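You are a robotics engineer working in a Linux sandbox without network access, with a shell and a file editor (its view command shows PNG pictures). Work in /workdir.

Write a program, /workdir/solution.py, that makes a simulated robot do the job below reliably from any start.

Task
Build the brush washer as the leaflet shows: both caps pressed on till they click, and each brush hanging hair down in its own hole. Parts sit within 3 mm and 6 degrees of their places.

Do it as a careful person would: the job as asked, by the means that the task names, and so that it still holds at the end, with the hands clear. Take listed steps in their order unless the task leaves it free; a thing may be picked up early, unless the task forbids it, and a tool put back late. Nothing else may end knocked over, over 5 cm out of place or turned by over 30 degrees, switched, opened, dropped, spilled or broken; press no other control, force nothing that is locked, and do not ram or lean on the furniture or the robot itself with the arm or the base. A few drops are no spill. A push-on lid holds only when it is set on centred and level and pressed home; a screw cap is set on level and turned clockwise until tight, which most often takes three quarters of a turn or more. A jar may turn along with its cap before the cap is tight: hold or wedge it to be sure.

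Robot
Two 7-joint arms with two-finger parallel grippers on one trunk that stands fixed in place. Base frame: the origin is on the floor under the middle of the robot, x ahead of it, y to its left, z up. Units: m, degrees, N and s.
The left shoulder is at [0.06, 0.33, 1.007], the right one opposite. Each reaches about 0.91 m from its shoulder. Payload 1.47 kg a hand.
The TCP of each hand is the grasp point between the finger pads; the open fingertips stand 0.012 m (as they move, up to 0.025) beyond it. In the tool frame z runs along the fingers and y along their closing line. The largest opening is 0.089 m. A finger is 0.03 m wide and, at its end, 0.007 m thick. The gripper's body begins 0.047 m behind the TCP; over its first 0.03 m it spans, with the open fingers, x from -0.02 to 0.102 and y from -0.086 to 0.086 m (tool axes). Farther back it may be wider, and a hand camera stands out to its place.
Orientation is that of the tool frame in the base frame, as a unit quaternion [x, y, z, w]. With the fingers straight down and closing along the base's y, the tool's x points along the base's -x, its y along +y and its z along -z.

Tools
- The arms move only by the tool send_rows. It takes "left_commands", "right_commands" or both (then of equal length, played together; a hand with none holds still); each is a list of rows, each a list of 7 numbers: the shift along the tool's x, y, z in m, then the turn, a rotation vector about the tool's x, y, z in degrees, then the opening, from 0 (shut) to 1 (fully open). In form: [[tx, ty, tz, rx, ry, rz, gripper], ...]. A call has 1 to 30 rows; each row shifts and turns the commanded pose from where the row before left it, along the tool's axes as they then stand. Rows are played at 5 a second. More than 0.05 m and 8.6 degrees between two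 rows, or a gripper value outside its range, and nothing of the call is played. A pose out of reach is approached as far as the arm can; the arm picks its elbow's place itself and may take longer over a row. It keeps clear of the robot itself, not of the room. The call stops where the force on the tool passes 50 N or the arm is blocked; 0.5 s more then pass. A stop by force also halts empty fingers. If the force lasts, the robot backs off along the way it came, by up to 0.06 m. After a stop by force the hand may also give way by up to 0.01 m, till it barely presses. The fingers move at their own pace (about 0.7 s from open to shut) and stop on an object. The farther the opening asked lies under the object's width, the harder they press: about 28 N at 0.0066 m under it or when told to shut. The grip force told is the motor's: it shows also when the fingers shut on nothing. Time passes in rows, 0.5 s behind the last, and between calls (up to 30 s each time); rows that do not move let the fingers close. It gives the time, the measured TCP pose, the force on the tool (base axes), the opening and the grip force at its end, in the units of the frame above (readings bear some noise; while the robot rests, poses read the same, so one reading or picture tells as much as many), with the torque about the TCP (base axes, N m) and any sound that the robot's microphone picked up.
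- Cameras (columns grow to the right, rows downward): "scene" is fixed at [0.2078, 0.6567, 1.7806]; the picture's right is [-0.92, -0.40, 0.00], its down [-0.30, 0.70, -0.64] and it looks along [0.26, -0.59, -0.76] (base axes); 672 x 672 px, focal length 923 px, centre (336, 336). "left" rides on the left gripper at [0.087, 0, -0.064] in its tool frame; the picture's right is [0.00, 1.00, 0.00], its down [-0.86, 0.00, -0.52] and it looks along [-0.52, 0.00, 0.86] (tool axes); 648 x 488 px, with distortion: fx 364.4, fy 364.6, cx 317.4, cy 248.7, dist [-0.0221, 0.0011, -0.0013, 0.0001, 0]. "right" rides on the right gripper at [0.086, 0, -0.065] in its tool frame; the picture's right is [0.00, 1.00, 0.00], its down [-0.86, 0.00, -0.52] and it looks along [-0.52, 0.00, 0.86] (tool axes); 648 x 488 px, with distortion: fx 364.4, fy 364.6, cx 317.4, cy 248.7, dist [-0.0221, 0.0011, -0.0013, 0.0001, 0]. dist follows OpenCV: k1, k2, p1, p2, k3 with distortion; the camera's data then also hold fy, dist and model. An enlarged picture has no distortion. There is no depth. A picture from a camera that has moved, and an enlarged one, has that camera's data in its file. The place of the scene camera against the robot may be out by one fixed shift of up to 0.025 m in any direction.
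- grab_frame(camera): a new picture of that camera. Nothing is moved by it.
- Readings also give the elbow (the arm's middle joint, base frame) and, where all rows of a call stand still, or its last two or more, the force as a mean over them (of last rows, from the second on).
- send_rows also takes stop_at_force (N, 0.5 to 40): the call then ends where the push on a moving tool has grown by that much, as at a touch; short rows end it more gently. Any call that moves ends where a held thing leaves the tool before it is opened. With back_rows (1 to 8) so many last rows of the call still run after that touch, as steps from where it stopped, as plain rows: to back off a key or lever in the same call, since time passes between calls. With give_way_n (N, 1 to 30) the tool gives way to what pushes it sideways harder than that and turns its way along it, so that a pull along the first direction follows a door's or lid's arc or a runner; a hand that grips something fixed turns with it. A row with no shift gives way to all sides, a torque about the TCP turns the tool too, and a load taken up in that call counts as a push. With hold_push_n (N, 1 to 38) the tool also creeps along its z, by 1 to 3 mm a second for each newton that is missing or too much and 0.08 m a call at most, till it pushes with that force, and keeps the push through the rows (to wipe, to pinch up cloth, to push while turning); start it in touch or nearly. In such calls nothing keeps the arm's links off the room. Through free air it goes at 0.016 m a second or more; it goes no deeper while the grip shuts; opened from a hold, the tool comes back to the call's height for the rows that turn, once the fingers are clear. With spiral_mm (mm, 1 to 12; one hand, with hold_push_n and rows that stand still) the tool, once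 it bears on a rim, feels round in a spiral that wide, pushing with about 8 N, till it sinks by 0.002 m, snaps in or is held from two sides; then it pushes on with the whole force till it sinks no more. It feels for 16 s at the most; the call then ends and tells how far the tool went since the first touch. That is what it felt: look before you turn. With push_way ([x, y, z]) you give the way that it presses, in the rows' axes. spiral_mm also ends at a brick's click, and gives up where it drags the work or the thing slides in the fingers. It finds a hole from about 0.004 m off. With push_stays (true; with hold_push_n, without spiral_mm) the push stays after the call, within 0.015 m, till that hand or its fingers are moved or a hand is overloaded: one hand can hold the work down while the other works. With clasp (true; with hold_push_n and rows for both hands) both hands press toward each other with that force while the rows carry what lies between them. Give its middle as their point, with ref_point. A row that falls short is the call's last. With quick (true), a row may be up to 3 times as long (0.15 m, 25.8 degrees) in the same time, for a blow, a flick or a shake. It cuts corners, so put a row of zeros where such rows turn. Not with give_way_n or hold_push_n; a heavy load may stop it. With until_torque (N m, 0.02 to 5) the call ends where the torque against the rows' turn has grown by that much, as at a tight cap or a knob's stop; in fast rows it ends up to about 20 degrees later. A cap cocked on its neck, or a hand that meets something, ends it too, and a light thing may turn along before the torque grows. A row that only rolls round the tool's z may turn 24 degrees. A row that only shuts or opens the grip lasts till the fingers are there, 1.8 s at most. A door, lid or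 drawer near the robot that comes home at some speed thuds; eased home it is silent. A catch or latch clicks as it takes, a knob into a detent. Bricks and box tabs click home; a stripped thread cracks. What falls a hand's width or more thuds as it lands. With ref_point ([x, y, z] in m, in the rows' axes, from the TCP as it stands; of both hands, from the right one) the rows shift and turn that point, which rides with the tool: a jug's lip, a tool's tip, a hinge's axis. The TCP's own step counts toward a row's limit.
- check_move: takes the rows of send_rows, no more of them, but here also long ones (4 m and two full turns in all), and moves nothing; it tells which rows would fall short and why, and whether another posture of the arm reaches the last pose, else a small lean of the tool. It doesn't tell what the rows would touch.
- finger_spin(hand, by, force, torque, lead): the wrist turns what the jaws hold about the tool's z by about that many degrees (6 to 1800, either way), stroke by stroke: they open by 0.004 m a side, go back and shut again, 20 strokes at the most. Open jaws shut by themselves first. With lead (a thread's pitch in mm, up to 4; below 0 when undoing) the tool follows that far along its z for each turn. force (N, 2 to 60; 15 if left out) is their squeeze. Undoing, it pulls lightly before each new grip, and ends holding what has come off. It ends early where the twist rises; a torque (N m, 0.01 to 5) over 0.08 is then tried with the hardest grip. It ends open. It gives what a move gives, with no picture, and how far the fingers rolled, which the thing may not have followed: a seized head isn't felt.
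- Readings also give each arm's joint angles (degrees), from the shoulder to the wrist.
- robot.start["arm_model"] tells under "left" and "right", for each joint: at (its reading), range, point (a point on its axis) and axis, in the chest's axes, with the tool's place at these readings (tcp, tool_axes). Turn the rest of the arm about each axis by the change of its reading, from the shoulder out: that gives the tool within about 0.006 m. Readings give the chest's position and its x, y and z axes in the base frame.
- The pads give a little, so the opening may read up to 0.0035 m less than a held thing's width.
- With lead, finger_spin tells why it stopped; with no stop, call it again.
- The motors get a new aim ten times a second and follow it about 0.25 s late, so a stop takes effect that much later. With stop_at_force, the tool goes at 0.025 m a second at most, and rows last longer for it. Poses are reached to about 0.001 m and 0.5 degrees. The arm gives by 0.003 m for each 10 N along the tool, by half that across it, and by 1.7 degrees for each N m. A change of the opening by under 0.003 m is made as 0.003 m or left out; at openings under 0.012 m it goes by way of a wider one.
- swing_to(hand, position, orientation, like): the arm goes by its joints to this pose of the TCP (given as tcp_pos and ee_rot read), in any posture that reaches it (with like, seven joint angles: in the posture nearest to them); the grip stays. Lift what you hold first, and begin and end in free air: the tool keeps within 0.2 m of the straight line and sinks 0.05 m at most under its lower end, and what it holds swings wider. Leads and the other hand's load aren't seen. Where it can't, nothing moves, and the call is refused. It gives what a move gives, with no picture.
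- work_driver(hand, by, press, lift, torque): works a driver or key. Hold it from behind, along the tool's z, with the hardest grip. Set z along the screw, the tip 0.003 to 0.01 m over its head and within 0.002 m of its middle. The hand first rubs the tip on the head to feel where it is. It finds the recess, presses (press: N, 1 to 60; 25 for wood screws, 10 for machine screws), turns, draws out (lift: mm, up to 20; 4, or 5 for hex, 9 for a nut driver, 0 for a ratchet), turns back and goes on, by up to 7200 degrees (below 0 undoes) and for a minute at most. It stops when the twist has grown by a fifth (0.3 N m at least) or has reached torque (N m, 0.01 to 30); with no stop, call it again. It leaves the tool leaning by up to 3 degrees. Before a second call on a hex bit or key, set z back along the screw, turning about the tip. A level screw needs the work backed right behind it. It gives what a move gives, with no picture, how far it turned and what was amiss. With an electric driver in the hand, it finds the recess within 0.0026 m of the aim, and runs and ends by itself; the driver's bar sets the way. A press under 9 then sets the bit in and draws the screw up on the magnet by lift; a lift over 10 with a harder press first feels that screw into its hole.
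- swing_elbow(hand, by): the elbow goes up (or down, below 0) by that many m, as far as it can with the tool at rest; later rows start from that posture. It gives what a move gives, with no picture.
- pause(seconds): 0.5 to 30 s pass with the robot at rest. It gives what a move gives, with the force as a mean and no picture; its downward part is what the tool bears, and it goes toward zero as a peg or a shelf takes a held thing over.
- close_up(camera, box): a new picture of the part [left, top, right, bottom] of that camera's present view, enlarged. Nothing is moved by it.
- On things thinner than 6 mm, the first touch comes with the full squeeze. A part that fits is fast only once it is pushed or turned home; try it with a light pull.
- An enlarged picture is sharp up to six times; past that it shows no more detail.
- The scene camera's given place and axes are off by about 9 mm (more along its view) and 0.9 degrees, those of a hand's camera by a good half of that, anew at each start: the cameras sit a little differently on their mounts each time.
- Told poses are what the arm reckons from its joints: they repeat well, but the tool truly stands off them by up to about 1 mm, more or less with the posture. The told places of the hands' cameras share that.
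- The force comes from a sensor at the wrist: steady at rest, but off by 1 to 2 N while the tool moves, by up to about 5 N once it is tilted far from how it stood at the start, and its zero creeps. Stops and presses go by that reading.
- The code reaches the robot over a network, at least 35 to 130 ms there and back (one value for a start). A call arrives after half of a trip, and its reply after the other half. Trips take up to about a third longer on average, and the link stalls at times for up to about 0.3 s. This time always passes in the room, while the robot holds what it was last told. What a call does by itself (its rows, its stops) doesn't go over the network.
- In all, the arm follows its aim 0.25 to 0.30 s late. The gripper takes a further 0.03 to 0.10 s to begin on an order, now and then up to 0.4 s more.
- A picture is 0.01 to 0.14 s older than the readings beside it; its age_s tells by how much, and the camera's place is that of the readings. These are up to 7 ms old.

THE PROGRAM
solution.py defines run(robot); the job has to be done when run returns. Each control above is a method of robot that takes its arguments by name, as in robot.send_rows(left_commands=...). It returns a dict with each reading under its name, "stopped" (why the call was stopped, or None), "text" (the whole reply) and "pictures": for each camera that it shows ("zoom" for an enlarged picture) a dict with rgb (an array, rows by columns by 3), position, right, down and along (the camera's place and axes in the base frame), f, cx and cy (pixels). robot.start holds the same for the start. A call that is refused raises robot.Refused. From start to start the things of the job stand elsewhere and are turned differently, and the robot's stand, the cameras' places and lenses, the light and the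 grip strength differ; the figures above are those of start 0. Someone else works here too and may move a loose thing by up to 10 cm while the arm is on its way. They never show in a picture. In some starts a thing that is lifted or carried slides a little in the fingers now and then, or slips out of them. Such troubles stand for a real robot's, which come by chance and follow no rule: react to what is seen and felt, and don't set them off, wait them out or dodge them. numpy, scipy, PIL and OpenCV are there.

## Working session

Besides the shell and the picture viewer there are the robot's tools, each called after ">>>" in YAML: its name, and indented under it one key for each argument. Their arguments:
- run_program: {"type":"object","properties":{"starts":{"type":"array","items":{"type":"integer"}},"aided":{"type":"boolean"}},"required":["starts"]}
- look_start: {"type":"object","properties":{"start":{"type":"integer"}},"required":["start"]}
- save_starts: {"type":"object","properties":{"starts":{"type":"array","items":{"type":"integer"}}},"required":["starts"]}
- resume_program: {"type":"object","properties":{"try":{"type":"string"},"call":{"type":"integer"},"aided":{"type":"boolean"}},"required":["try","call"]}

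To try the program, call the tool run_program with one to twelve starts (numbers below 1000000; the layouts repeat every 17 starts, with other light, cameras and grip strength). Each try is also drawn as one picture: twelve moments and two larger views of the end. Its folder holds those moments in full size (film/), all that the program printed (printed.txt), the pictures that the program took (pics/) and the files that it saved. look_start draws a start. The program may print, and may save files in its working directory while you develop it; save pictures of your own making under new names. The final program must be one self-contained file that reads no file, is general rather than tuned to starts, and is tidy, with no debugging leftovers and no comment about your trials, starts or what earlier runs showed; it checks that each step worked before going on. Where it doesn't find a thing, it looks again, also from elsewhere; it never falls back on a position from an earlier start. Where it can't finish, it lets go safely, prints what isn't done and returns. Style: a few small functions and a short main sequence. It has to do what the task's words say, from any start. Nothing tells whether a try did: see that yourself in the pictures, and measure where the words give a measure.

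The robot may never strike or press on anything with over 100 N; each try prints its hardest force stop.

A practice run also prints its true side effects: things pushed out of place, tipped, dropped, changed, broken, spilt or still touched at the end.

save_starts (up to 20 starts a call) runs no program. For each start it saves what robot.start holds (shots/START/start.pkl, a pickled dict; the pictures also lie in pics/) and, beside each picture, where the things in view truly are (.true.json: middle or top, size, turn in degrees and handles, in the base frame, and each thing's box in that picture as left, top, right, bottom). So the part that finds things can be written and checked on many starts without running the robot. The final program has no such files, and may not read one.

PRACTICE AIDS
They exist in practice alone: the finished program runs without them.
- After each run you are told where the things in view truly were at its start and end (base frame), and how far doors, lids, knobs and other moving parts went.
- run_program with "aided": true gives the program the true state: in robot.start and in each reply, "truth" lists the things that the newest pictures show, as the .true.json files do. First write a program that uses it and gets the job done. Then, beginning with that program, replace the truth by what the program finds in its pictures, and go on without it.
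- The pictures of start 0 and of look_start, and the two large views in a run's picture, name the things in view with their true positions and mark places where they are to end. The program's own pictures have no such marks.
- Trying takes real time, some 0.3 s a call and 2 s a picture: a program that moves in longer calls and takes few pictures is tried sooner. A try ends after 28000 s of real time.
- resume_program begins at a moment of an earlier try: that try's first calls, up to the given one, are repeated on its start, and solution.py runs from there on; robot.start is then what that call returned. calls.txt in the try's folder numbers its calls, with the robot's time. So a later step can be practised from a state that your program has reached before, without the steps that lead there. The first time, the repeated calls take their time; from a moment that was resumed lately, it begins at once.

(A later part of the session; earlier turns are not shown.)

```bash
cd /workdir && cat dev/src/d_arm.py
```

```text
# ---------------------------------------------------------------- an arm

WIDE = 0.0888
REACH = 0.645
ABOVE_ALL = TABLE + 0.27
HOME_JOINTS = [-126.3, 73.8, 137.7, 137.3, -55.3, 77.9, 24.9]


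class Mishap(Exception):
    """A step that did not work."""


def camera_pose(picture):
    axes = np.column_stack([picture["right"], picture["down"], picture["along"]])
    return pose(picture["position"], Rotation.from_matrix(axes).as_matrix())


class Arm:
    def __init__(self, robot, side):
        self.robot, self.side, self.reading = robot, side, robot.start
        sign = 1 if side == "left" else -1
        self.shoulder = np.array(robot.start["chest position"]) + (0.06, 0.33 * sign, 0)
        self.home = pose(self.shoulder + (0.36, 0.12 * sign, 0.093), leaning(0, 31))
        self.sample = robot.start["pictures"][side]
        self.mount, self.mount_error = inverse(self.tool) @ camera_pose(self.sample), np.eye(4)
        self.opening, self.load = WIDE, None

    def sense(self, name):
        return np.array(self.reading[f"{self.side}_{name}"])

    @property
    def tool(self):
        return pose(self.sense("tcp_pos"), Rotation.from_quat(self.sense("ee_rot")).as_matrix())

    def bodies(self, tool):
        """The hand and what it holds, with the tool at this pose."""
        if self.load is None:
            return [Body(hand_shape(self.opening), tool)]
        return [Body(hand_shape(self.load.width), tool), replace(self.load, pose=tool @ self.load.pose)]

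    def room(self, tool, things):
        """How far the hand and its load are from the things, with the tool at this pose."""
        return gaps([*self.bodies(tool), Body(CAMERA, tool)], things).min()

    def stretch(self, tool):
        """How far the arm has to reach for this pose."""
        wrist = (put(tool, (0, 0, -0.247)) - self.shoulder) @ tool[:3, :3]
        return np.hypot(wrist[2], length(wrist[:2]) - 0.076)

    def strain(self, tool):
        """How awkward this pose is for the arm."""
        easy = leaning(bearing(tool[:3, 3] - self.shoulder), 0)
        twist = np.degrees(np.arccos(np.clip(tool[:3, 1] @ easy[:, 1], -1, 1)))
        return (max(self.stretch(tool) - 0.59, 0) / 0.015) ** 2 + (twist / 40) ** 2 + (tool[2, 1] / 0.04) ** 2

    def drawn_in(self, tool):
        """The pose, moved toward the shoulder till it is well within reach."""
        while self.stretch(tool) > REACH - 0.01:
            tool = moved(tool, 0.004 * unit((self.shoulder - tool[:3, 3]) * (1, 1, 0.3)))
        return tool

    def rows(self, poses):
        steps = [inverse(a) @ b for a, b in pairwise(poses)]
        return [[*step[:3, 3].tolist(), *angles(step).tolist(), self.opening / WIDE] for step in steps]

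    def can_pass(self, *stops):
        reply = self.robot.check_move(**{f"{self.side}_commands": self.rows([self.tool, *stops])})
        return not any("fall short" in key for key in reply)

    def send(self, rows, **options):
        """Plays the rows. Returns whether they ran to their end."""
        for first in range(0, len(rows), 30):
            self.reading = self.robot.send_rows(**{f"{self.side}_commands": rows[first:first + 30]}, **options)
            if self.load and self.sense("grip_width") < self.load.width - 0.006:
                lost, self.load = self.load, None
                lost.pose, lost.fallen = self.tool @ lost.pose, True
                raise Mishap(f"the {lost.name} slipped out of the fingers")
            if self.reading["stopped"]:
                return False
        return True

    def go(self, *stops, pace=0.04):
        """Goes through the poses; on a long way down toward the table, slowly and ready to stop at a touch."""
        poses = [self.tool] + [step for leg in pairwise([self.tool, *stops]) for step in between(*leg, pace)[1:]]
        guard = {"stop_at_force": 12} if stops[-1][2, 3] < min(self.tool[2, 3] - 0.016, ABOVE_ALL) else {}
        if not self.send(self.rows(poses), **guard):
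            raise Mishap(f"the {self.side} arm was stopped: {self.reading['stopped']}")

    def lift(self, height, pace=0.04):
        goal = raised(self.tool, height)
        self.go(self.drawn_in(goal) if height > 0.04 else goal, pace=pace)

    def toward(self, tool, point):
        """The present pose, shifted so that a point of the load, or else the TCP, is where that pose has it."""
        point = put(self.load.pose, point) if self.load else np.zeros(3)
        return moved(self.tool, put(tool, point) - put(self.tool, point))

    def sink(self, tool, steps, point=(0, 0, 0)):
        """Comes down to a pose in short steps (mm), each of which takes out the sideways error."""
        for step in steps:
            self.go(self.toward(raised(tool, step * MM), point))

    def feel(self, tool, point=(0, 0, 0), force=4):
        """Goes toward a pose till the hand meets something. Returns whether it got there."""
        return self.send(self.rows(between(self.tool, self.toward(tool, point), 0.005)), stop_at_force=force)

    def set_fingers(self, opening):
        self.opening = opening
        self.send(self.rows([self.tool] * 2))

    def swing(self, joints):
        model = self.robot.start["arm_model"][self.side]
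        tool = pose(model["tcp"], np.transpose(model["tool_axes"]))
        for angle, at, point, axis in reversed(list(zip(joints, model["at"], model["point"], model["axis"]))):
            tool = moved(tool, 0, (angle - at) * unit(np.array(axis)), np.array(point))
        place, axes = tool[:3, 3] + self.robot.start["chest position"], Rotation.from_matrix(tool[:3, :3])
        self.reading = self.robot.swing_to(hand=self.side, position=place.tolist(), like=joints.tolist(),
                                           orientation=axes.as_quat().tolist())

    def unwind(self):
        """Brings the joints to the posture from which every move begins, in stages if need be."""
        for stages in (1, 3):
            if abs(self.sense("joint angles") - HOME_JOINTS).max() > 15:
                with suppress(self.robot.Refused):
                    for joints in np.linspace(self.sense("joint angles"), HOME_JOINTS, stages + 1)[1:]:
                        self.swing(joints)

    def over(self, point, distance, heading=0, tilt=31):
        """The tool pose from which the camera looks at a point."""
        axes = leaning(bearing(point - self.shoulder) + heading, tilt)
        return self.drawn_in(pose(point - axes @ put(self.mount, distance * UP), axes))

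    def lens(self, tool):
        return Lens(self.sample, tool @ self.mount @ self.mount_error)

    def vantage(self, tool, points, things):
        """The free pose nearest to this one from which the camera sees the points past the hand and its load."""
        shifts = np.array(list(product(np.linspace(-0.2, 0, 11), np.linspace(-0.2, 0.2, 21), (0, 0.04))))
        for shift in sorted(shifts, key=lambda shift: length(shift * (2, 1, 1))):
            trial = moved(tool, shift)
            lens = self.lens(trial)
            if (self.stretch(trial) < REACH - 0.01 and lens.shows(points, 60).all()
                    and in_sight(points, lens, self.bodies(trial)).all() and self.room(trial, things) > 0.008):
                return trial
        raise Mishap(f"the {self.side} camera has no clear view")

    def look(self, points=None, margin=0.02):
        """A new picture: the whole view, or enlarged round some points."""
        self.reading = self.robot.pause(seconds=0.5)
        lens = self.lens(self.tool)
        middle = half = lens.size / 2
        if points is not None:
            pixels = np.clip(lens.pixels(points), 0, lens.size)
            scale = lens.focal / max(lens.depth(points).mean(), 0.03)
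            wanted = np.maximum(np.ptp(pixels, axis=0) / 2 + margin * scale, 0.04 * scale)
            half = half * np.clip((wanted / half).max(), 0.2, 1)
            middle = np.clip((pixels.min(0) + pixels.max(0)) / 2, half, lens.size - half)
        box = np.r_[middle - half, middle + half].round().astype(int).tolist()
        picture = self.robot.close_up(camera=self.side, box=box)["pictures"]["zoom"]
        return View(picture, camera_pose(picture) @ self.mount_error)
```

```bash
cd /workdir && cat dev/src/e_job.py
```

```text
# ---------------------------------------------------------------- the bench: what is where, and the way there

STILL_THERE, FOUND, SURE = 0.28, 0.4, 0.7
OUTLOOKS = np.array(list(product((0.48, 0.64), np.linspace(-0.44, 0.44, 5), (TABLE,))))


class Bench:
    def __init__(self, robot):
        self.arms = [Arm(robot, "left"), Arm(robot, "right")]
        self.base, self.trays, self.parts = kit()
        self.troubles = Mishap, robot.Refused

    def things(self, but=None):
        """All whose pose is known and that no hand holds."""
        held = [arm.load for arm in self.arms]
        return [thing for thing in (self.base, *self.trays, *self.parts)
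                if thing.pose is not None and thing is not but and thing not in held]

    def floor(self, point):
        decks = [(self.base, 12 * MM)] + [(tray, 4 * MM) for tray in self.trays]
        return TABLE + max([0] + [deck for thing, deck in decks if thing.pose is not None
                                  and (abs(put(inverse(thing.pose), point)) < thing.shape.points.max(0))[:2].all()])

    def update(self, thing, frame):
        if thing is self.base:
            for part in self.parts:
                if part.built:
                    part.pose = frame @ inverse(thing.pose) @ part.pose
        thing.pose = frame

    def place(self, thing):
        return self.base.pose @ thing.seat

    def nearest_arm(self, point):
        return min(self.arms, key=lambda arm: length(arm.shoulder - point))

    def covers(self, arm, thing):
        """All that may hide a thing from this arm's camera."""
        return arm.bodies(arm.tool) + self.things(but=thing)

    def travel(self, arm, goal, margin=0.02):
        """Goes up, across and down, as high as it takes to pass everything."""
        start, things = arm.tool, self.things()
        for height in max(start[2, 3], goal[2, 3]) + np.arange(0, 0.3, 0.015):
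            ends = [arm.drawn_in(raised(end, height - end[2, 3])) for end in (start, goal)]
            if all(arm.room(tool, things) > margin for tool in between(*ends, 0.03, 15)):
                if min(arm.room(tool, things) for tool in between(ends[1], goal, 0.01)) < -1 * MM:
                    break
                arm.go(*ends)
                return arm.go(goal)
        raise Mishap(f"the {arm.side} arm has no free way")

    def go_home(self, arm):
        self.travel(arm, arm.home)
        arm.unwind()

    def sight(self, arm, thing, points=None):
        """Takes a close look at a thing, and at the base if it is built onto that. Returns whether it is there."""
        view = arm.look(thing.points if points is None else points)
        for each in (self.base, thing) if thing.built else (thing,):
            guess = replace(each, pose=self.place(each)) if each.built else each
            found, score = locate(guess, view, self.covers(arm, each), 0.006 if thing.built else 0.012)
            if score > STILL_THERE:
                self.update(each, found.pose)
        return score > STILL_THERE

    def expect(self, arm, thing, points=None):
        if not self.sight(arm, thing, points):
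            raise Mishap(f"the {thing.name} is not where it should be")

    def identify(self, arm, thing, guesses, examine):
        """Takes the best of the guesses for the thing. Returns whether that is good enough."""
        best, top = None, FOUND
        for guess in guesses:
            found, score = examine(self, arm, thing, guess)
            if score > top:
                best, top = found, score
            if top > SURE:
                break
        if best:
            self.update(thing, best.pose)
        return bool(best)

    def find(self, arm, things, near, examine):
        """Looks for things round a point, and then from other places over the table."""
        outlooks = OUTLOOKS[abs(OUTLOOKS - arm.shoulder)[:, 1] < 0.6]
        for spot in [np.array([*near[:2], TABLE]), *sorted(outlooks, key=lambda spot: length(spot - near))]:
            self.travel(arm, arm.over(spot, 0.42))
            view, hand, missing = arm.look(), arm.bodies(arm.tool), []
            for thing in things:
                floor = self.floor if isinstance(thing, Part) else lambda point: TABLE
                guesses = search(thing, view, hand + self.things(but=thing), spot, floor)
                if not self.identify(arm, thing, guesses, examine):
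                    missing.append(thing)
            things = missing
            if not things:
                return
        raise Mishap(f"the {things[0].name} is nowhere to be seen")


def examine_resting(bench, arm, thing, guess):
    """Takes a close look at what may be the thing. Returns it as seen, and how well it fits."""
    return locate(guess, arm.look(guess.points), bench.covers(arm, thing))


def examine_fallen(bench, arm, thing, guess):
    """The same for a thing that may lie askew or on something; where it is promising, looks from two more sides."""
    outlook, views = arm.tool, [(arm.look(guess.points, 0.04), bench.covers(arm, thing))]
    resting, score = locate(guess, *views[0])
    askew, other_score = locate(guess, *views[0], 0.02, FREE)
    if max(score, other_score) < FOUND:
        return resting, score
    for heading in (-50, 50):
        bench.travel(arm, arm.over(askew.points.mean(0), 0.43, heading, 55))
        views.append((arm.look(askew.points, 0.08), bench.covers(arm, thing)))
    bench.travel(arm, outlook)
    return max(fit_all(resting, views, RESTING.slack), triangulate(askew, views), key=itemgetter(1))


def calibrate(bench, arm, base, guess):
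    """Works out how the camera sits on the hand, from views of the base. Returns that, and whether they agree."""
    seen = []
    for aside, *angle in ((0.1, 0.32), (-0.1, 0.32), (0, 0.32, 40, 40), (0, 0.32, -40, 40), (0, 0.23)):
        bench.travel(arm, arm.over(guess.pose[:3, 3] + (0, aside, 0), *angle))
        view = arm.look(guess.points, 0.03)
        found, score = locate(guess, view, arm.bodies(arm.tool), 0.02, FREE)
        if score < STILL_THERE:
            return guess, False
        fit(found, view, arm.bodies(arm.tool), FREE.slack)
        seen.append((view.camera @ inverse(arm.mount_error), inverse(view.camera) @ found.pose))

    def solution(x):
        return pose(x[:3] * MM, turn(*x[3:6])), pose((*x[6:8] * MM, TABLE), turn(0, 0, x[8]))

    def misfit(x):
        error, true = solution(x)
        misses = [inverse(true) @ camera @ error @ relative for camera, relative in seen]
        return np.r_[x[:3] / (4, 4, 8), x[3:6] / 0.5,
                     np.ravel([np.r_[miss[:3, 3] / (0.5 * MM), angles(miss) / (0.2, 0.2, 0.12)] for miss in misses])]

    best = least_squares(misfit, np.r_[np.zeros(6), guess.pose[:2, 3] / MM, bearing(guess.pose[:, 0])])
    if abs(best.fun).max() > 6:
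        return guess, False
    arm.mount_error, frame = solution(best.x)
    return replace(base, pose=frame), True


def survey(bench):
    """Calibrates both hand cameras and finds the base, the trays and the parts."""
    for arm in bench.arms:
        arm.unwind()
    for arm, tray, side in zip(bench.arms, bench.trays, (1, -1)):
        middle = OUTLOOKS.mean(0) if bench.base.pose is None else bench.base.pose[:3, 3]
        bench.find(arm, [bench.base], middle, calibrate)
        bench.find(arm, [tray], bench.base.pose[:3, 3] + (0, 0.26 * side, 0), examine_resting)
        parts = [part for part in bench.parts if (part.shape in (RAIL, BRUSH)) == (side < 0)]
        bench.find(arm, parts, tray.pose[:3, 3], examine_resting)
        bench.go_home(arm)


# ---------------------------------------------------------------- moving a part

def crowding(bench, part, tool):
    """How close the open hand comes to other things on its way down to this pose."""
    hand, things = [hand_shape(part.opening), CAMERA], bench.things(but=part)
    near = gaps([Body(shape, raised(tool, up)) for shape in hand for up in (0, 0.025, 0.05, 0.075, 0.1)], things)
    return np.exp(-near.clip(-0.01) / (3 * MM)).sum() / 10 + 100 * (near.min() < -1 * MM)


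def easiest(bench, arm, part, grip, frame, turns, above):
    """Cost, turn and tool pose of the best ways to hold a part in this frame."""
    tools = [frame @ turned @ inverse(grip) for turned in turns]
    costs = [(max(arm.strain(tool), arm.strain(raised(tool, above))), index) for index, tool in enumerate(tools)
             if max(arm.stretch(tool), arm.stretch(raised(tool, above))) < REACH and tool[2, 2] < 0.1]
    return [(cost + crowding(bench, part, tools[index]), turns[index], tools[index])
            for cost, index in sorted(costs)[:12 if part.mishaps else 6] if cost < 40]


def plan(bench, part):
    """Chooses the arm, the grip, and how the hand is turned when it takes the part and when it sets it."""
    options, turns = [], [turned @ roll for turned in part.symmetry for roll in part.rolls]
    for arm, (rank, grip) in product(bench.arms, enumerate(part.grips)):
        takes = easiest(bench, arm, part, grip, part.pose, turns, 0.02)
        sets = easiest(bench, arm, part, grip, bench.place(part), part.symmetry, part.stroke + 0.005) if takes else []
        for (taking, take, start), (setting, put_on, goal) in product(takes, sets):
            cost = taking + setting + rank + (length(angles(goal @ inverse(start))) / 70) ** 2
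            options.append((cost, arm, grip, take, put_on, start, goal))
    options = sorted((option for option in options if option[0] < 100), key=itemgetter(0))[:12]
    tried = part.mishaps // 2
    for _, arm, grip, take, put_on, start, goal in options[tried:] + options[:tried]:
        high = [arm.drawn_in(raised(tool, 0.1)) for tool in (start, goal)]
        if arm.can_pass(high[0], start, *high, goal):
            part.seat = part.seat @ put_on
            return arm, grip, take
    raise Mishap(f"no hand can reach the {part.name}")


def pick(bench, arm, part, grip, take):
    """Looks at the part twice on the way down, grips it and lifts it off."""
    def grasp(height=0):
        return raised(part.pose @ take @ inverse(grip), height)

    arm.opening = part.opening
    bench.travel(arm, arm.drawn_in(grasp(0.1)))
    bench.expect(arm, part)
    arm.go(arm.drawn_in(grasp(0.07)), grasp(0.03))
    bench.expect(arm, part)
    arm.go(grasp(0.024))
    arm.sink(grasp(), [18])
    if not arm.feel(grasp()):
        if arm.tool[2, 3] > grasp(5 * MM)[2, 3]:
            raise Mishap(f"the fingers do not get down to the {part.name}")
        arm.lift(0.7 * MM)
    arm.set_fingers(0)
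    if abs(arm.sense("grip_width") - part.width) > 0.004:
        raise Mishap(f"the fingers missed the {part.name}")
    held = inverse(arm.tool) @ grasp() @ grip
    part.origin, arm.load = arm.tool @ held, part
    part.pose = moved(held, (0, -put(held, put(inverse(grip), (0, 0, 0.01)))[1], 0))
    arm.lift(0.02, pace=0.015)


def measure_grip(arm):
    """Looks at how the part sits between the fingers, and whether it has slid down between them."""
    part = arm.load
    view = arm.look(arm.bodies(arm.tool)[1].points, 0.01)
    view.camera = inverse(arm.tool) @ view.camera
    for slide, least in ((0, STILL_THERE), (0.02, FOUND), (0.01, FOUND)):
        guess = replace(part, pose=part.pose @ pose(-slide * UP))
        found, score = locate(guess, view, arm.bodies(pose())[:1], 6 * MM, HELD)
        if score > least:
            part.pose = found.pose
            return


def aim(bench, arm, mouth):
    """Looks at what takes this point of the held part. Returns where the two have to meet."""
    part = arm.load
    for _ in range(2):
        frame = raised(bench.place(part), part.stroke)
        point = put(frame, mouth)
        taker = min(part.on, key=lambda thing: length(thing.pose[:2, 3] - point[:2]))
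        ring = np.array([put(turned, (part.shape.points[:, 1].max() + 0.006, 0, 0)) for turned in spins(45)])
        above = raised(frame, 0.025) @ inverse(part.pose)
        bench.travel(arm, arm.vantage(above, np.vstack([point, point + ring]), bench.things()))
        if bench.sight(arm, taker, point + ring * (1 if taker.shape is POST else 2)):
            return put(taker.pose @ inverse(taker.seat) @ raised(part.seat, part.stroke), mouth)
        bench.find(arm, [bench.base], bench.base.pose[:3, 3], examine_resting)
    raise Mishap(f"the {taker.name} is not in its place")


def enter(bench, arm, nudge):
    """Brings the held part onto what takes it, mouth by mouth. Returns whether it went down to its place."""
    part = arm.load
    targets = [aim(bench, arm, mouth) + nudge for mouth in part.mouths]
    measure_grip(arm)
    place = bench.place(part)
    tipped = place @ pose(axes=turn(0, 3 * np.sign(part.mouths[0][0]), 0))
    for mouth, target in zip(part.mouths, targets):
        tool = moved(tipped, target - put(tipped, mouth)) @ inverse(part.pose)
        if mouth is part.mouths[0]:
            bench.travel(arm, raised(tool, 0.012), margin=0.005)
        arm.sink(tool, (8, 5, 2) if mouth is part.mouths[0] else (3, 2), mouth)
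        if not arm.feel(raised(tool, -min(0.006, part.stroke / 2)), mouth):
            return False
    tool = raised(tool, -part.stroke) if part.shape is BRUSH else moved(place, nudge) @ inverse(part.pose)
    if part.on[0] is not bench.base:
        arm.go(raised(tool, arm.tool[2, 3] - tool[2, 3]))
    doubt = max(0.004, part.stroke / 4)
    arm.feel(raised(tool, -doubt))
    return arm.tool[2, 3] - tool[2, 3] < doubt


def insert(bench, arm):
    for nudge in ((0, 0), (0, 0), (1.3, 0), (-1.3, 0), (0, 1.3), (0, -1.3)):
        if enter(bench, arm, np.array([*nudge, 0]) * MM):
            return
        arm.lift(0.03, pace=0.01)
    raise Mishap(f"the {arm.load.name} does not go in")


def release(arm):
    part, arm.load = arm.load, None
    part.pose = arm.tool @ part.pose
    arm.set_fingers(part.opening)
    arm.go(raised(arm.tool, 0.02), arm.drawn_in(raised(arm.tool, 0.075)))
    arm.set_fingers(WIDE)


def put_on(bench, part):
    arm, grip, take = plan(bench, part)
    pick(bench, arm, part, grip, take)
    insert(bench, arm)
    release(arm)
    part.built = True
    bench.expect(arm, part)
    bench.go_home(arm)


# ---------------------------------------------------------------- pressing the caps and righting the posts

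POKES = [grip(tilt, (0, 0, 16), (-15, 0, 25)) for tilt in (33, 45)]
RAIL_ENDS = [grip(32, (-72, 0, 2), (-14, 0, 24.4))]


def best_hold(bench, part, grips):
    """The arm that gets at a built part most easily in one of these grips, and the tool's pose in the part's frame."""
    ways = [(cost, arm, tool) for arm, grip in product(bench.arms, grips)
            for cost, _, tool in easiest(bench, arm, part, grip, part.pose, part.symmetry, 0.06)]
    if not ways:
        raise Mishap(f"no hand can reach the {part.name}")
    _, arm, tool = min(ways, key=itemgetter(0))
    return arm, inverse(part.pose) @ tool


def push_till_click(arm):
    """Pushes down harder and harder, and eases off again. Returns whether a click was heard."""
    for _ in range(16):
        arm.lift(-0.004)
        clicked = "snap" in arm.reading["text"] or "click" in arm.reading["text"]
        if clicked or arm.sense("force")[2] > 42:
            break
    for _ in range(8):
        if arm.sense("force")[2] > 4:
            arm.lift(min(arm.sense("force")[2] / 1200, 0.012))
    return clicked


def press_home(bench, cap):
    """Presses a cap on with the shut fingertips."""
    arm, hold = best_hold(bench, cap, POKES)
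    guess, arm.opening = cap.pose, cap.opening
    bench.travel(arm, raised(guess @ hold, 0.06))
    bench.expect(arm, cap)
    tool = moved(guess @ hold, (cap.pose - guess)[:3, 3])
    arm.set_fingers(0)
    arm.go(raised(tool, 0.02))
    arm.sink(tool, [10])
    arm.feel(raised(tool, -0.004))
    clicked = push_till_click(arm)
    arm.lift(0.06)
    arm.set_fingers(WIDE)
    bench.go_home(arm)
    if not clicked:
        raise Mishap("the cap does not click")


def leans(bench, arm, rail, caps):
    """Looks at the caps and the base from above. Returns how far each cap is from its place."""
    bench.travel(arm, arm.over(rail.pose[:3, 3], 0.28))
    for cap in caps:
        bench.expect(arm, cap, np.vstack([bench.base.points, cap.points]))
    return [(cap.pose - bench.place(cap))[:3, 3] for cap in caps]


def reseat(bench, arm, rail, hold, offset):
    """Lifts the rail a little, so that the posts hang from it, and sets it down right over its place."""
    goal, arm.opening = bench.place(rail) @ hold, rail.opening + 0.004
    start = moved(goal, offset)
    bench.travel(arm, raised(start, 0.03), margin=0.005)
    arm.sink(start, (14, 5))
    arm.feel(start)
    arm.set_fingers(0)
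    arm.feel(raised(arm.tool, 0.004))
    for _ in range(2):
        arm.go(raised(goal, 0.004))
    arm.feel(goal)
    arm.set_fingers(rail.opening + 0.004)
    arm.lift(0.06)
    arm.set_fingers(WIDE)


def straighten(bench):
    """The posts have play in their sockets; sees to it that they stand upright."""
    rail, *caps = [part for part in bench.parts if part.shape in (RAIL, CAP)]
    rail.pose = bench.place(rail)
    arm, hold = best_hold(bench, rail, RAIL_ENDS)
    for _ in range(6):
        offsets = leans(bench, arm, rail, caps)
        if length(offsets, axis=1).max() < 1.5 * MM:
            break
        reseat(bench, arm, rail, hold, np.mean(offsets, axis=0))
    bench.go_home(arm)


# ---------------------------------------------------------------- the job

def put_back(bench, arm):
    tool = arm.load.origin @ inverse(arm.load.pose)
    bench.travel(arm, raised(tool, 0.03), margin=0.005)
    arm.sink(tool, (24, 20))
    arm.feel(tool)


def let_go(bench):
    """Puts back what a hand still holds, and brings both hands home."""
    for arm in bench.arms:
        with suppress(*bench.troubles):
            if arm.load:
                put_back(bench, arm)
        with suppress(*bench.troubles):
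            if arm.load:
                release(arm)
            if length(arm.tool[:3, 3] - arm.home[:3, 3]) > 0.01:
                arm.set_fingers(min(max(arm.opening, arm.sense("grip_width") + 0.01), WIDE))
                arm.lift(max(1 - arm.tool[2, 3], 0))
                arm.set_fingers(WIDE)
                bench.go_home(arm)


def in_place(bench, arm, part):
    """Looks at the part's place. Returns whether it is there."""
    bench.travel(arm, arm.over(put(bench.place(part), (0, 0, 0.03)), 0.38, tilt=50))
    part.built, part.pose = True, bench.place(part)
    part.built = bench.sight(arm, part)
    return part.built


def relocate(bench, part):
    """Finds out where a part is after a mishap: in its place, or somewhere round where it was last."""
    near = part.pose[:3, 3]
    arm = bench.nearest_arm(near)
    if length((near - bench.place(part)[:3, 3])[:2]) > 0.06 or not in_place(bench, arm, part):
        bench.find(arm, [part], near, examine_fallen if part.fallen else examine_resting)
    bench.go_home(arm)


def build(bench, part):
    """Puts a part on; after a mishap, finds it anew and tries again."""
    while part.mishaps < 6:
        try:
            if part.mishaps:
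                relocate(bench, part)
            if not part.built:
                put_on(bench, part)
            return press_home(bench, part) if part.shape is CAP else None
        except bench.troubles as trouble:
            print(f"Trying again: {trouble}.")
            part.mishaps += 1
            part.fallen |= part.mishaps > 1
            let_go(bench)
    part.built = False
    raise Mishap(f"the {part.name} could not be put on")


def inspect(bench):
    """Takes a last look at the parts; the caps vouch for the rail and the posts beneath them."""
    arm = bench.nearest_arm(bench.base.pose[:3, 3])
    if not all([in_place(bench, arm, part) for part in bench.parts if part.shape not in (POST, RAIL)]):
        raise Mishap("not every part is seen in its place")
    bench.go_home(arm)


def run(robot):
    bench = Bench(robot)
    try:
        survey(bench)
        for part in bench.parts:
            build(bench, part)
        straighten(bench)
        inspect(bench)
    except bench.troubles as trouble:
        print(f"Stopped: {trouble}. Not done:", [part.name for part in bench.parts if not part.built])
        let_go(bench)
```

```bash
cd /workdir && cat dev/src/c_see.py
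```

```text
# ---------------------------------------------------------------- seeing

COMPASS = np.radians(np.arange(0, 180, 15))


class Lens:
    """Where a camera is, and how it maps points to a picture's pixels."""

    def __init__(self, picture, camera):
        self.camera, self.focal = camera, picture["f"]
        self.centre, self.size = np.array([picture["cx"], picture["cy"]]), np.array(picture["rgb"].shape[1::-1])

    @property
    def eye(self):
        return self.camera[:3, 3]

    def depth(self, points):
        return (points - self.eye) @ self.camera[:3, 2]

    def pixels(self, points):
        local = (points - self.eye) @ self.camera[:3, :3]
        return local[..., :2] / np.maximum(local[..., 2:], 0.01) * self.focal + self.centre

    def shows(self, points, border=4):
        pixels = self.pixels(points)
        return ((pixels > border) & (pixels < self.size - border)).all(-1)


class View(Lens):
    """An undistorted picture, prepared for finding edges and colours."""

    def __init__(self, picture, camera):
        super().__init__(picture, camera)
        self.shade = np.log(cv2.GaussianBlur(picture["rgb"].astype(np.float32), (0, 0), 0.8) + 10)
        self.faint = 3 * np.median(length(np.diff(self.shade, axis=1), axis=2)) + 0.01
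        down, right = np.gradient(self.shade, axis=(0, 1))
        grain = ((right + 1j * down) ** 2).sum(2)
        grain /= abs(grain) + self.faint ** 2
        self.grain = cv2.GaussianBlur(np.dstack([grain.real, grain.imag]), (0, 0), 1.2)

    def read(self, layer, points, shifts=np.zeros((1, 3))):
        """A layer's values at the points (columns) under each shift (rows); zero outside the picture."""
        if not len(shifts) or not len(points):
            return np.zeros((len(shifts), len(points), *layer.shape[2:]))
        if len(shifts) > 30000:
            return np.vstack([self.read(layer, points, half) for half in np.array_split(shifts, 2)])
        x, y, z = (np.float32((points - self.eye) @ axis) + np.float32(shifts @ axis)[:, None]
                   for axis in self.camera[:3, :3].T)
        scale = float(self.focal) / np.maximum(z, 0.01)
        return cv2.remap(layer, x * scale + float(self.centre[0]), y * scale + float(self.centre[1]), cv2.INTER_LINEAR)

    def likeness(self, colour, gloss):
        """How well each pixel matches the colour, which may be brighter or darker by about e to the gloss."""
        shade = np.log(np.float32(colour) + 10)
        light = (self.shade - shade).mean(2)
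        tint = length(self.shade - shade - light[..., None], axis=2)
        return np.exp(-(light / gloss) ** 4 - (tint / (0.2 + 0.3 * shade.std())) ** 4)

    def sample(self, pixels):
        grid = pixels.astype(np.float32).reshape(len(pixels), -1, 2)
        found = cv2.remap(self.shade, grid, None, cv2.INTER_LINEAR, borderMode=cv2.BORDER_REPLICATE)
        return found.reshape(*pixels.shape[:-1], 3)


def in_sight(points, lens, bodies):
    """Which points are in the picture and hidden by none of the bodies."""
    seen, ways, far = lens.shows(points), unit(lens.eye - points), length(lens.eye - points, axis=1)
    for body in bodies:
        rays, gone = np.flatnonzero(seen), np.full(len(points), 0.6 * MM)
        for least in np.geomspace(0.2 * MM, 0.01, 40):
            free = body.distance(points[rays] + ways[rays] * gone[rays, None])
            seen[rays] = free > -0.12 * MM
            gone[rays] += np.maximum(free, least)
            rays = rays[seen[rays] & (gone[rays] < far[rays])]
            if not len(rays):
                break
    return seen


def outline(body, view, others, spacing=7):
    """The body's edge points and tangents that the view shows, so many pixels apart, in its own frame."""
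    step = spacing * length(body.points - view.eye, axis=1).min() / view.focal
    points, tangents = body.shape.edges(put(inverse(body.pose), view.eye), step)
    keep = in_sight(put(body.pose, points), view, [body, *others])
    return points[keep], tangents[keep]


def match(view, points, tangents, reach):
    """For each edge point: its normal across the line of sight, the gap (m) to the picture's edge, a weight."""
    pixels = view.pixels(points)
    along = unit(view.pixels(points + tangents * 1e-4) - pixels)
    across = along[:, ::-1] * (1, -1)
    steps = np.arange(-np.ceil(reach) - 2, np.ceil(reach) + 3)
    grid = (pixels[:, None, None] + across[:, None, None] * steps[:, None, None]
            + along[:, None, None] * np.arange(-2, 3)[:, None])
    profile = view.sample(grid).mean(2)
    slope = length(profile[:, 2:] - profile[:, :-2], axis=2) / 2
    before, here, after, steps = slope[:, :-2], slope[:, 1:-1], slope[:, 2:], steps[2:-2]
    strength = np.where((here >= before) & (here > after), here ** 2 / (here ** 2 + view.faint ** 2), 0)
    offsets = steps + 0.5 * (after - before) / np.maximum(2 * here - before - after, 1e-6)
    merit = strength * np.exp(-2 * np.minimum(offsets / reach, 3) ** 2)
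    best = np.arange(len(points)), merit.argmax(1)
    normals = unit(np.cross(tangents, points - view.eye))
    pixels_per_metre = ((view.pixels(points + normals * 1e-4) - pixels) * across).sum(1) / 1e-4
    return normals, np.clip(offsets[best], -reach - 1, reach + 1) / pixels_per_metre, merit[best]


def fit(body, view, others, slack, pivot=None, reaches=(5, 4, 3, 3, 2, 2)):
    """Shifts and turns the body (slack: mm and degrees along the base's axes) onto the picture's edges.

    Returns the share of its edges that the picture then shows, in the direction where that is least."""
    slack = np.r_[np.array(slack[:3]) * MM, np.radians(slack[3:])] + 1e-7
    anchor = np.zeros(3) if pivot is None else put(inverse(body.pose), pivot)
    own_points, own_tangents = outline(body, view, others)
    if len(own_points) < 12:
        return 0
    total = np.zeros(6)
    for reach in reaches:
        points, pivot = put(body.pose, own_points), put(body.pose, anchor)
        normals, gaps, weights = match(view, points, own_tangents @ body.pose[:3, :3].T, reach)
        rows = np.hstack([normals, np.cross(points - pivot, normals)])
        noise = np.hypot(0.5 * view.depth(points) / view.focal, 0.1 * MM)
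        weighted = rows.T * weights / noise ** 2 * 30 / len(points)
        step = np.linalg.solve(weighted @ rows + np.diag(slack ** -2), weighted @ gaps - total / slack ** 2)
        body.pose, total = moved(body.pose, step[:3], np.degrees(step[3:]), pivot), total + step
    shares = (normals @ view.camera[:3, :2] @ [np.cos(COMPASS), np.sin(COMPASS)]) ** 4 + 1e-6
    return (weights @ shares / shares.sum(0)).min()


def grid(view, point, reach, pitch, axes=np.eye(3)):
    """Shifts in the plane of the first two axes, so many pixels apart."""
    step = pitch * view.depth(point) / view.focal
    steps = np.arange(-(reach // step), reach // step + 1) * step
    return np.stack(np.meshgrid(steps, steps), -1).reshape(-1, 2) @ axes[:, :2].T


def scan(thing, view, others, frames, shifts, paint=None):
    """Scores the thing in each frame (rows) under each shift (columns)."""
    points, tangents = (values[::len(values) // 120 + 1] for values in outline(thing, view, others))
    scores = np.zeros((len(frames), len(shifts)))
    for score, frame in zip(scores, frames):
        score[:] = 1 if paint is None else view.read(paint, replace(thing, pose=frame).spots, shifts).mean(1)
        score[score < 0.6] = 0
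        u, v = unit(view.pixels(put(frame, points + tangents * 1e-4)) - view.pixels(put(frame, points))).T
        grain = view.read(view.grain, put(frame, points), shifts[score > 0])
        score[score > 0] *= np.tensordot(grain, np.float32([v * v - u * u, -2 * u * v]).T) / max(len(u), 1)
    return scores


def peak(scores):
    return np.unravel_index(scores.argmax(), scores.shape)


@dataclass
class Play:
    """How a thing may differ from its guessed pose: what is tried, and the slack of the fit."""
    slack: tuple
    turns: tuple
    lifts: tuple = (0,)


YAWS = [(0, 0, angle) for angle in (0, -1.5, 1.5, -3, 3)]
RESTING = Play((5, 5, 0, 0, 0, 5), YAWS)
STANDING = Play((5, 5, 0, 2, 2, 0), list(product((0, -2, 2), (0, -2, 2), (0,))))
LEANING = Play((0.4, 0.4, 0.3, 2, 2, 0), YAWS[:1])
FREE = Play((8, 8, 8, 1.5, 1.5, 3), YAWS, range(-24, 25, 4))
HELD = Play((4, 0.7, 3, 0.5, 5, 0.5), [(0, angle, 0) for angle in (0, -2, 2, -4, 4, -7, 7)], (0, -3, 3, -6, 6))


def snap(thing, view, others, reach, play):
    """Moves a thing to where it fits the picture best. Returns it at that pose, and how well it fits."""
    pivot, plane = (10 * MM * UP, view.camera[:3, :3]) if play is HELD else (thing.spots[0], np.eye(3))
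    shifts = grid(view, thing.spots[0], reach, 2.5, plane)
    frames = [moved(thing.pose, 0, turned, pivot) for turned in play.turns]
    row, best = peak(scan(thing, view, others, frames, shifts) * (1 - 0.1 * length(shifts, axis=1) / reach))
    frame, pivot = moved(frames[row], shifts[best]), pivot + shifts[best]
    if play is LEANING:
        frame, pivot = moved(thing.pose, 0, np.degrees(np.cross(UP, shifts[best]) / 0.15)), thing.pose[:3, 3]
    thing = replace(thing, pose=frame)
    return thing, fit(thing, view, others, play.slack, pivot)


def locate(thing, view, others, reach=12 * MM, play=None):
    """Finds a thing near its pose. Returns it at the new pose, and how well it fits."""
    if play is None:
        play = RESTING if thing.shape is not POST or thing.pose[2, 2] < 0.9 else LEANING if thing.built else STANDING
    guesses = [replace(thing, pose=raised(thing.pose, lift * MM)) for lift in play.lifts]
    trials = [snap(guess, view, others, reach, play) for guess in guesses]
    best = np.argmax([score * (1 - 0.01 * abs(lift)) for (_, score), lift in zip(trials, play.lifts)])
    return max(snap(trials[best][0], view, others, 5 * MM, play), trials[best], key=lambda trial: trial[1])


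def fit_all(thing, views, slack):
    """Fits a thing to views from several sides, each with what hides it. Returns it at that pose, and the score."""
    thing = replace(thing)
    scores = [fit(thing, view, others, slack, thing.points.mean(0)) for view, others in views * 3]
    return thing, np.mean(scores[-len(views):])


def triangulate(thing, views):
    """The same for a thing that may lie askew on top of others."""
    middle, across = thing.points.mean(0), unit(thing.pose[:3, 1] * (1, 1, 0))
    turns = np.array(list(product(range(-16, 17, 8), range(-24, 25, 3), (-2.5, 0, 2.5))))
    frames = [moved(thing.pose, 0, turned, middle) for turned in turns @ [np.cross(across, UP), across, UP]]
    shifts = np.array(list(product(range(-14, 15, 2), range(-14, 15, 2), range(-12, 37, 3)))) * MM
    scores = sum(scan(thing, view, others, frames, shifts) for view, others in views)
    row, best = peak(scores * (1 - 0.004 * length(turns, axis=1))[:, None])
    return fit_all(replace(thing, pose=moved(frames[row], shifts[best])), views, (2, 2, 2, 2, 2, 2))


def search(thing, view, others, middle, floor):
    """Looks for a resting thing round a point of the table. Returns the likely finds, the best first."""
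    finds, paint = [], view.likeness(thing.colour, 1.2 if thing.fallen else 0.6)
    for frame, yaws in thing.rests if thing.fallen else thing.rests[:1]:
        offset = middle - replace(thing, pose=frame).spots[0]
        trial = replace(thing, pose=moved(frame, (*offset[:2], TABLE + 3 * MM)))
        pivot = trial.spots[0]
        shifts = grid(view, pivot, 0.2, 2)
        shifts = shifts[(length(shifts, axis=1) < 0.2) & (view.read(paint, pivot[None], shifts)[:, 0] > 0.5)]
        frames = [moved(trial.pose, 0, (0, 0, yaw), pivot) for yaw in yaws]
        scores = scan(trial, view, [], frames, shifts, paint)
        for _ in range(8 if len(shifts) else 0):
            row, best = peak(scores)
            lift = floor(pivot + shifts[best]) - TABLE - 3 * MM
            guess = replace(thing, pose=moved(frames[row], shifts[best] + lift * UP))
            if in_sight(guess.spots, view, others).mean() > 0.5:
                finds.append(locate(guess, view, others, reach=5 * MM))
            scores[:, length(shifts - shifts[best], axis=1) < 0.015] = 0
    return [find for find, score in sorted(finds, key=lambda find: -find[1]) if score > 0.2][:10]
```

```bash
cd /workdir && cat dev/harness.py dev/drop.py dev/mk.sh dev/rg.sh dev/res.py dev/ed.py; ls runs | tail -12
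```

```text
# ======== dev harness
import time as _t, traceback as _tb, pickle as _pk, os as _os
np.set_printoptions(precision=1, suppress=True, linewidth=220)
_S = dict(n=0, truth=None, t0=_t.time(), clock=0)
_NM = {'base': 'washer base', 'pot': 'rinsing pot', 'sieve': 'pot sieve', 'post': 'washer post', 'cap': 'post cap', 'rail': 'brush rail'}
def LOG(*a):
    with open('log2.txt', 'a') as f: print(f"[{_S['n']} {_S['clock']:.0f}s]", *a, file=f)
class _Robot:
    def __init__(s, r): s.r = r; s.start = r.start; s.Refused = r.Refused
    def __getattr__(s, name):
        def call(**kw):
            try: r = getattr(s.r, name)(**kw)
            except s.Refused as e: LOG('REFUSED', name, str(e)[:150]); raise
            _S['n'] += 1; _S['clock'] = r.get('clock', _S['clock'])
            if r.get('truth'): _S['truth'] = r['truth']
            extra = [l for l in r['text'].split('\n') if not l.startswith(("left_", "right_", "chest", "clock", "truth")) and 'joints allow' not in l and l.strip()]
            if name in ('send_rows', 'swing_to'):
                h = kw.get('hand') or ('left' if 'left_commands' in kw else 'right')
                LOG('   ', name[:4], h[0], len(kw.get(h + '_commands', [])), np.array(r[h + '_tcp_pos']) * 1e3, 'F', r[h + '_force'], 'w', round(r[h + '_grip_width'] * 1e3, 1), round(r[h + '_finger_force']), 'q', np.round(r[h + '_joint angles']).astype(int).tolist() if len(kw.get(h + '_commands', [0] * 9)) > 6 else '', *[e[:200] for e in extra])
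            elif name == 'check_move': LOG('    check', r['text'][:200])
            return r
        return call
def _err(thing):
    if not _S['truth']: return ''
    h = {'base': 28, 'pot': 56, 'sieve': 74, 'post': 159, 'cap': 16, 'rail': 10, 'tray': 18}.get(thing.name, 174)
    c = put(thing.pose, (0, 0, h * MM / 2)); T = [t for t in _S['truth'] if t['name'].endswith(_NM.get(thing.name, thing.name))]
    if not T: return ''
    t = min(T, key=lambda t: length(t['centre'] - c)); return f"err {(c - t['centre']) * 1e3} tilt {t['tilt']}"
_view0 = View.__init__
def _vinit(s, picture, camera): _view0(s, picture, camera); s.rgb = picture['rgb']; s.picture = picture
View.__init__ = _vinit
_locate0, _search0 = locate, search
def _draw(view, b, others, name):
    im = view.rgb.astype(np.float32); im = (255 * (im / max(np.percentile(im, 98), 1)).clip(0, 1) ** .7).astype(np.uint8)
    P, T = outline(b, view, others)
    if len(P):
        P = put(b.pose, P); n, g, w = match(view, P, T @ b.pose[:3, :3].T, 2)
        for p, k in zip(view.pixels(P), w): cv2.circle(im, tuple((p * 16).astype(int).tolist()), 18, (int(255 * (1 - k)), int(255 * k), 0), -1, cv2.LINE_AA, 4)
    cv2.putText(im, name, (5, 20), 0, .7, (255, 255, 0), 2); cv2.imwrite('v' + name.replace(' ', '_') + '.jpg', im[..., ::-1])
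def _lite(b): return dict(blocks=b.shape.blocks, solids=b.shape.solids, pose=b.pose.copy(), name=getattr(b, 'name', 'hand'))
def locate(thing, view, others, *a, **k):
    found, score = _locate0(thing, view, others, *a, **k); reach = a[0] if a else .012; a = a[1:]
    if not _S.get('quiet'):
        d = (put(found.pose, (0, 0, 0)) - put(thing.pose, (0, 0, 0))) * 1e3
        LOG('  held' if (a and a[0] is HELD) else '  see', thing.name, f'{score:.2f}', 'at', found.pose[:3, 3] * 1e3, 'moved', d, angles(found.pose @ inverse(thing.pose)), _err(replace(found, pose=_S['tool'] @ found.pose) if (a and a[0] is HELD) else found))
        _draw(view, found, others, f"{_S['n']:03d} {thing.name}")
        with open('fits.pkl', 'ab') as f: _pk.dump(dict(n=_S['n'], pic=dict(view.picture, rgb=cv2.imencode('.png', view.rgb)[1]), camera=view.camera, thing=_lite(thing), found=found.pose, score=score, truth=_S['truth'], tool=_S['tool'], others=[_lite(o) for o in others], play='HELD' if a and a[0] is HELD else 'FREE' if a and a[0] is FREE else None, reach=reach, built=getattr(thing, 'built', False)), f)
    return found, score
def search(thing, *a):
    _S['quiet'] = True; t = _t.time(); r = _search0(thing, *a); _S['quiet'] = False
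    LOG('  search', thing.name, f'{_t.time() - t:.1f}s', *[f.pose[:3, 3] * 1e3 for f in r]); return r
_look0 = Arm.look
def _look(s, *a): v = _look0(s, *a); _S['tool'] = s.tool; return v
Arm.look = _look
_plan0 = plan
def plan(bench, part, *a):
    t = _t.time(); r = _plan0(bench, part, *a); arm, grip, take = r[:3]
    A, B = part.pose @ take @ inverse(grip), bench.place(part) @ inverse(grip)
    LOG('PLAN', part.name, arm.side, 'grip', [i for i, g in enumerate(part.grips) if g is grip], *[f'head {bearing(T[:3, 1]) + 90:.0f} roll {T[2, 1]:.2f} ext {arm.stretch(T):.3f} crowd {crowding(bench, part, T):.1f};' for T in (A, B)], f'{_t.time() - t:.1f}s'); return r
_cal0 = calibrate
def calibrate(bench, arm, *a):
    f, ok = _cal0(bench, arm, *a)
    if ok: _S['yaws'] = _S.get('yaws', []) + [bearing(f.pose[:, 0])]; _S['yaw'] = turn(0, 0, np.mean(_S['yaws']))
    LOG('CAL', f'yaw {bearing(f.pose[:, 0]):.2f}', *((arm.mount_error[:3, 3] * 1e3, angles(arm.mount_error).round(2).tolist(), _err(f), 'res', round(abs(_S['ls'].fun).max(), 1)) if ok else ['failed', _S['ls'].fun if 'ls' in _S else ''])); return f, ok
_ls0 = least_squares
def least_squares(*a): _S['ls'] = _ls0(*a); return _S['ls']
def _minit(s, *a): Exception.__init__(s, *a); LOG('MISHAP', *a)
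Mishap.__init__ = _minit
_asm0, _survey0, _RESUME = build, survey, None
def build(bench, part, *a):
    if _RESUME and part.built: return
    _pk.dump(dict(things=[(t.pose, getattr(t, 'seat', None), getattr(t, 'built', None)) for t in (bench.base, *bench.trays, *bench.parts)], arms=[(a.mount, a.mount_error) for a in bench.arms]), open(f"state{_S['n']}.pkl", 'wb'))
    LOG('=====', part.name); return _asm0(bench, part, *a)
def survey(bench):
    if not _RESUME: return _survey0(bench)
    for t, (p, s, b) in zip((bench.base, *bench.trays, *bench.parts), _RESUME['things']): t.pose, t.seat, t.built = p, s, b
    for a, (m, e) in zip(bench.arms, _RESUME['arms']): a.mount, a.mount_error = m, e
_str0, _ins0 = straighten, inspect
def _final(bench, label):
    r = bench.arms[0].robot.grab_frame(camera='scene'); T = r.get('truth'); out = []
    if not T: return
    t = next(t for t in T if t['name'] == 'washer base'); B = bench.base.pose.copy(); B[:2, 3] = t['centre'][:2]; B[:3, :3] = _S.get('yaw', B[:3, :3])
    for p in bench.parts:
        c = put(B @ p.seat, (0, 0, {'pot': 56, 'sieve': 74, 'post': 159, 'cap': 16, 'rail': 10}.get(p.name, 174) * MM / 2)); C = [t for t in T if t['name'].endswith(_NM.get(p.name, p.name))]
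        out.append(p.name[:3] + (f"{min(length(t['centre'] - c) for t in C) * 1e3:.1f}" if C else '?'))
    LOG('FINAL', label, *out)
def straighten(bench):
    _pk.dump(dict(things=[(t.pose, t.seat, t.built) for t in (bench.base, *bench.trays, *bench.parts)], arms=[(a.mount, a.mount_error) for a in bench.arms]), open(f"state{_S['n']}.pkl", 'wb'))
    _final(bench, 'before'); _str0(bench); _final(bench, 'after ')
_lean0 = leans
def leans(bench, arm, rail, caps):
    R = _lean0(bench, arm, rail, caps); T = _S['truth'] or []; b = [t for t in T if t['name'] == 'washer base']; c = [t for t in T if t['name'] == 'post cap']
    LOG('LEAN', arm.side, *[x for r, cap in zip(R, caps) for x in (r[:2] * 1e3, *([(min(c, key=lambda t: length(t['centre'] - cap.pose[:3, 3]))['centre'] - put(pose(b[0]['centre'], _S['yaw']), cap.seat[:3, 3]))[:2] * 1e3] if b and c and 'yaw' in _S else []), '|')]); return R
_van0 = Arm.vantage
def _van(s, tool, *a): r = _van0(s, tool, *a); LOG('VANT', s.load.name, (r - tool)[:3, 3] * 1e3); return r
Arm.vantage = _van
_tri0 = triangulate
def triangulate(thing, views):
    t = _t.time(); f, score = _tri0(thing, views); LOG('TRI', thing.name, f'{score:.2f}', 'at', f.pose[:3, 3] * 1e3, 'axis', f.pose[:3, 2].round(2).tolist(), _err(f), f'{_t.time() - t:.1f}s')
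    for i, (v, o) in enumerate(views): _draw(v, f, o, f"{_S['n']:03d} tri{i}")
    with open('tris.pkl', 'ab') as h: _pk.dump(dict(n=_S['n'], thing=_lite(thing), truth=_S['truth'], views=[dict(pic=dict(v.picture, rgb=cv2.imencode('.png', v.rgb)[1]), camera=v.camera, others=[_lite(x) for x in o]) for v, o in views]), h)
    return f, score
_run0 = run
def run(robot):
    if _RESUME:
        robot.start = dict(robot.pause(seconds=.5), arm_model=_RESUME['arm_model'], pictures={h: robot.grab_frame(camera=h)['pictures'][h] for h in ('left', 'right')}); _S['n'] = _RESUME['n'] + 3
    try: _run0(_Robot(robot))
    except Exception: LOG(_tb.format_exc()); print(_tb.format_exc()[-150:])
    LOG('END real', round(_t.time() - _S['t0']), 'cpu', round(_t.process_time()))

# ======== forced drops (practice only)
import random as _rnd
_DROP = {}
_send0 = Arm.send
def _send(s, rows, **o):
    if s.load is not None and s.opening == 0:
        if not _DROP:
            _rnd.seed(int(abs(s.robot.start['left_tcp_pos'][0]) * 1e4) + SEED); _DROP['todo'] = {n: _rnd.choice([1, 1, 1, 2, 2, 3, 3, 4]) for n in _rnd.sample(DROPS, NDROP)}; LOG('DROPPLAN', _DROP['todo'])
        n = s.load.name
        if n in _DROP['todo']:
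            _DROP['todo'][n] -= 1
            if _DROP['todo'][n] < 0:
                del _DROP['todo'][n]; k = _rnd.randrange(len(rows)); LOG('DROP', n, k, 'of', len(rows))
                if k: s.robot.send_rows(**{f"{s.side}_commands": rows[:k]})
                s.robot.send_rows(**{f"{s.side}_commands": [[0] * 6 + [(s.load.width + .004) / WIDE]]})
                rows = [[0] * 7]
    return _send0(s, rows, **o)
Arm.send = _send
DROPS, NDROP, SEED = ['pot', 'sieve', 'post', 'rail', 'cap', 'orange brush', 'pink brush', 'teal brush'], 2, 1
#!/bin/bash
# mk.sh [final]
cd /workdir
if [ "$1" = final ]; then cat dev/src/*.py > solution.py; else cat dev/src/*.py dev/harness.py $1 > solution.py; fi
python3 -c "import ast;ast.parse(open('solution.py').read())" && python3 -c "import solution" && wc -l solution.py
#!/bin/bash
# rg.sh run from to [all]
W=${W:-150} /workdir/dev/lg.sh $1 $2 $4 | awk -v n=$3 '{match($0,/^\[[0-9]+/); if (substr($0,2,RLENGTH-1)+0<=n) print}'
"""res.py RUN STATE [CALL extra.py]"""
import sys,glob,pickle,base64,subprocess
run,n=sys.argv[1],int(sys.argv[2])
d=pickle.load(open(glob.glob(f'/workdir/runs/{run}*/state{n}.pkl')[0],'rb')); d['n']=int(sys.argv[3]) if len(sys.argv)>3 else n
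d['arm_model']=pickle.load(open('/workdir/shots/0/start.pkl','rb'))['arm_model']
extra=open(sys.argv[4]).read() if len(sys.argv)>4 else ''
open('/workdir/dev/_res.py','w').write(f"\nimport base64\n_RESUME=_pk.loads(base64.b64decode({base64.b64encode(pickle.dumps(d))!r}))\n"+extra)
subprocess.run(['/workdir/dev/mk.sh','dev/_res.py'])
def sub(p,*pairs):
    p=p if '/' in p else '/workdir/dev/src/'+dict(a='a_geo',b='b_parts',c='c_see',d='d_arm',e='e_job')[p]+'.py'
    s=open(p).read()
    for a,b in pairs:
        assert s.count(a)==1,(p,a,s.count(a))
        s=s.replace(a,b)
    open(p,'w').write(s)
def cut(p,a,b,new):
    p=p if '/' in p else '/workdir/dev/src/'+dict(a='a_geo',b='b_parts',c='c_see',d='d_arm',e='e_job')[p]+'.py'
    s=open(p).read(); i=s.index(a); j=s.index(b,i) if b else len(s)
    open(p,'w').write(s[:i]+new+s[j:])
037_start141
037_start142
037_start143
037_start144
038_start145
038_start146
038_start147
038_start148
038_start149
038_start150
038_start151
038_start152
```

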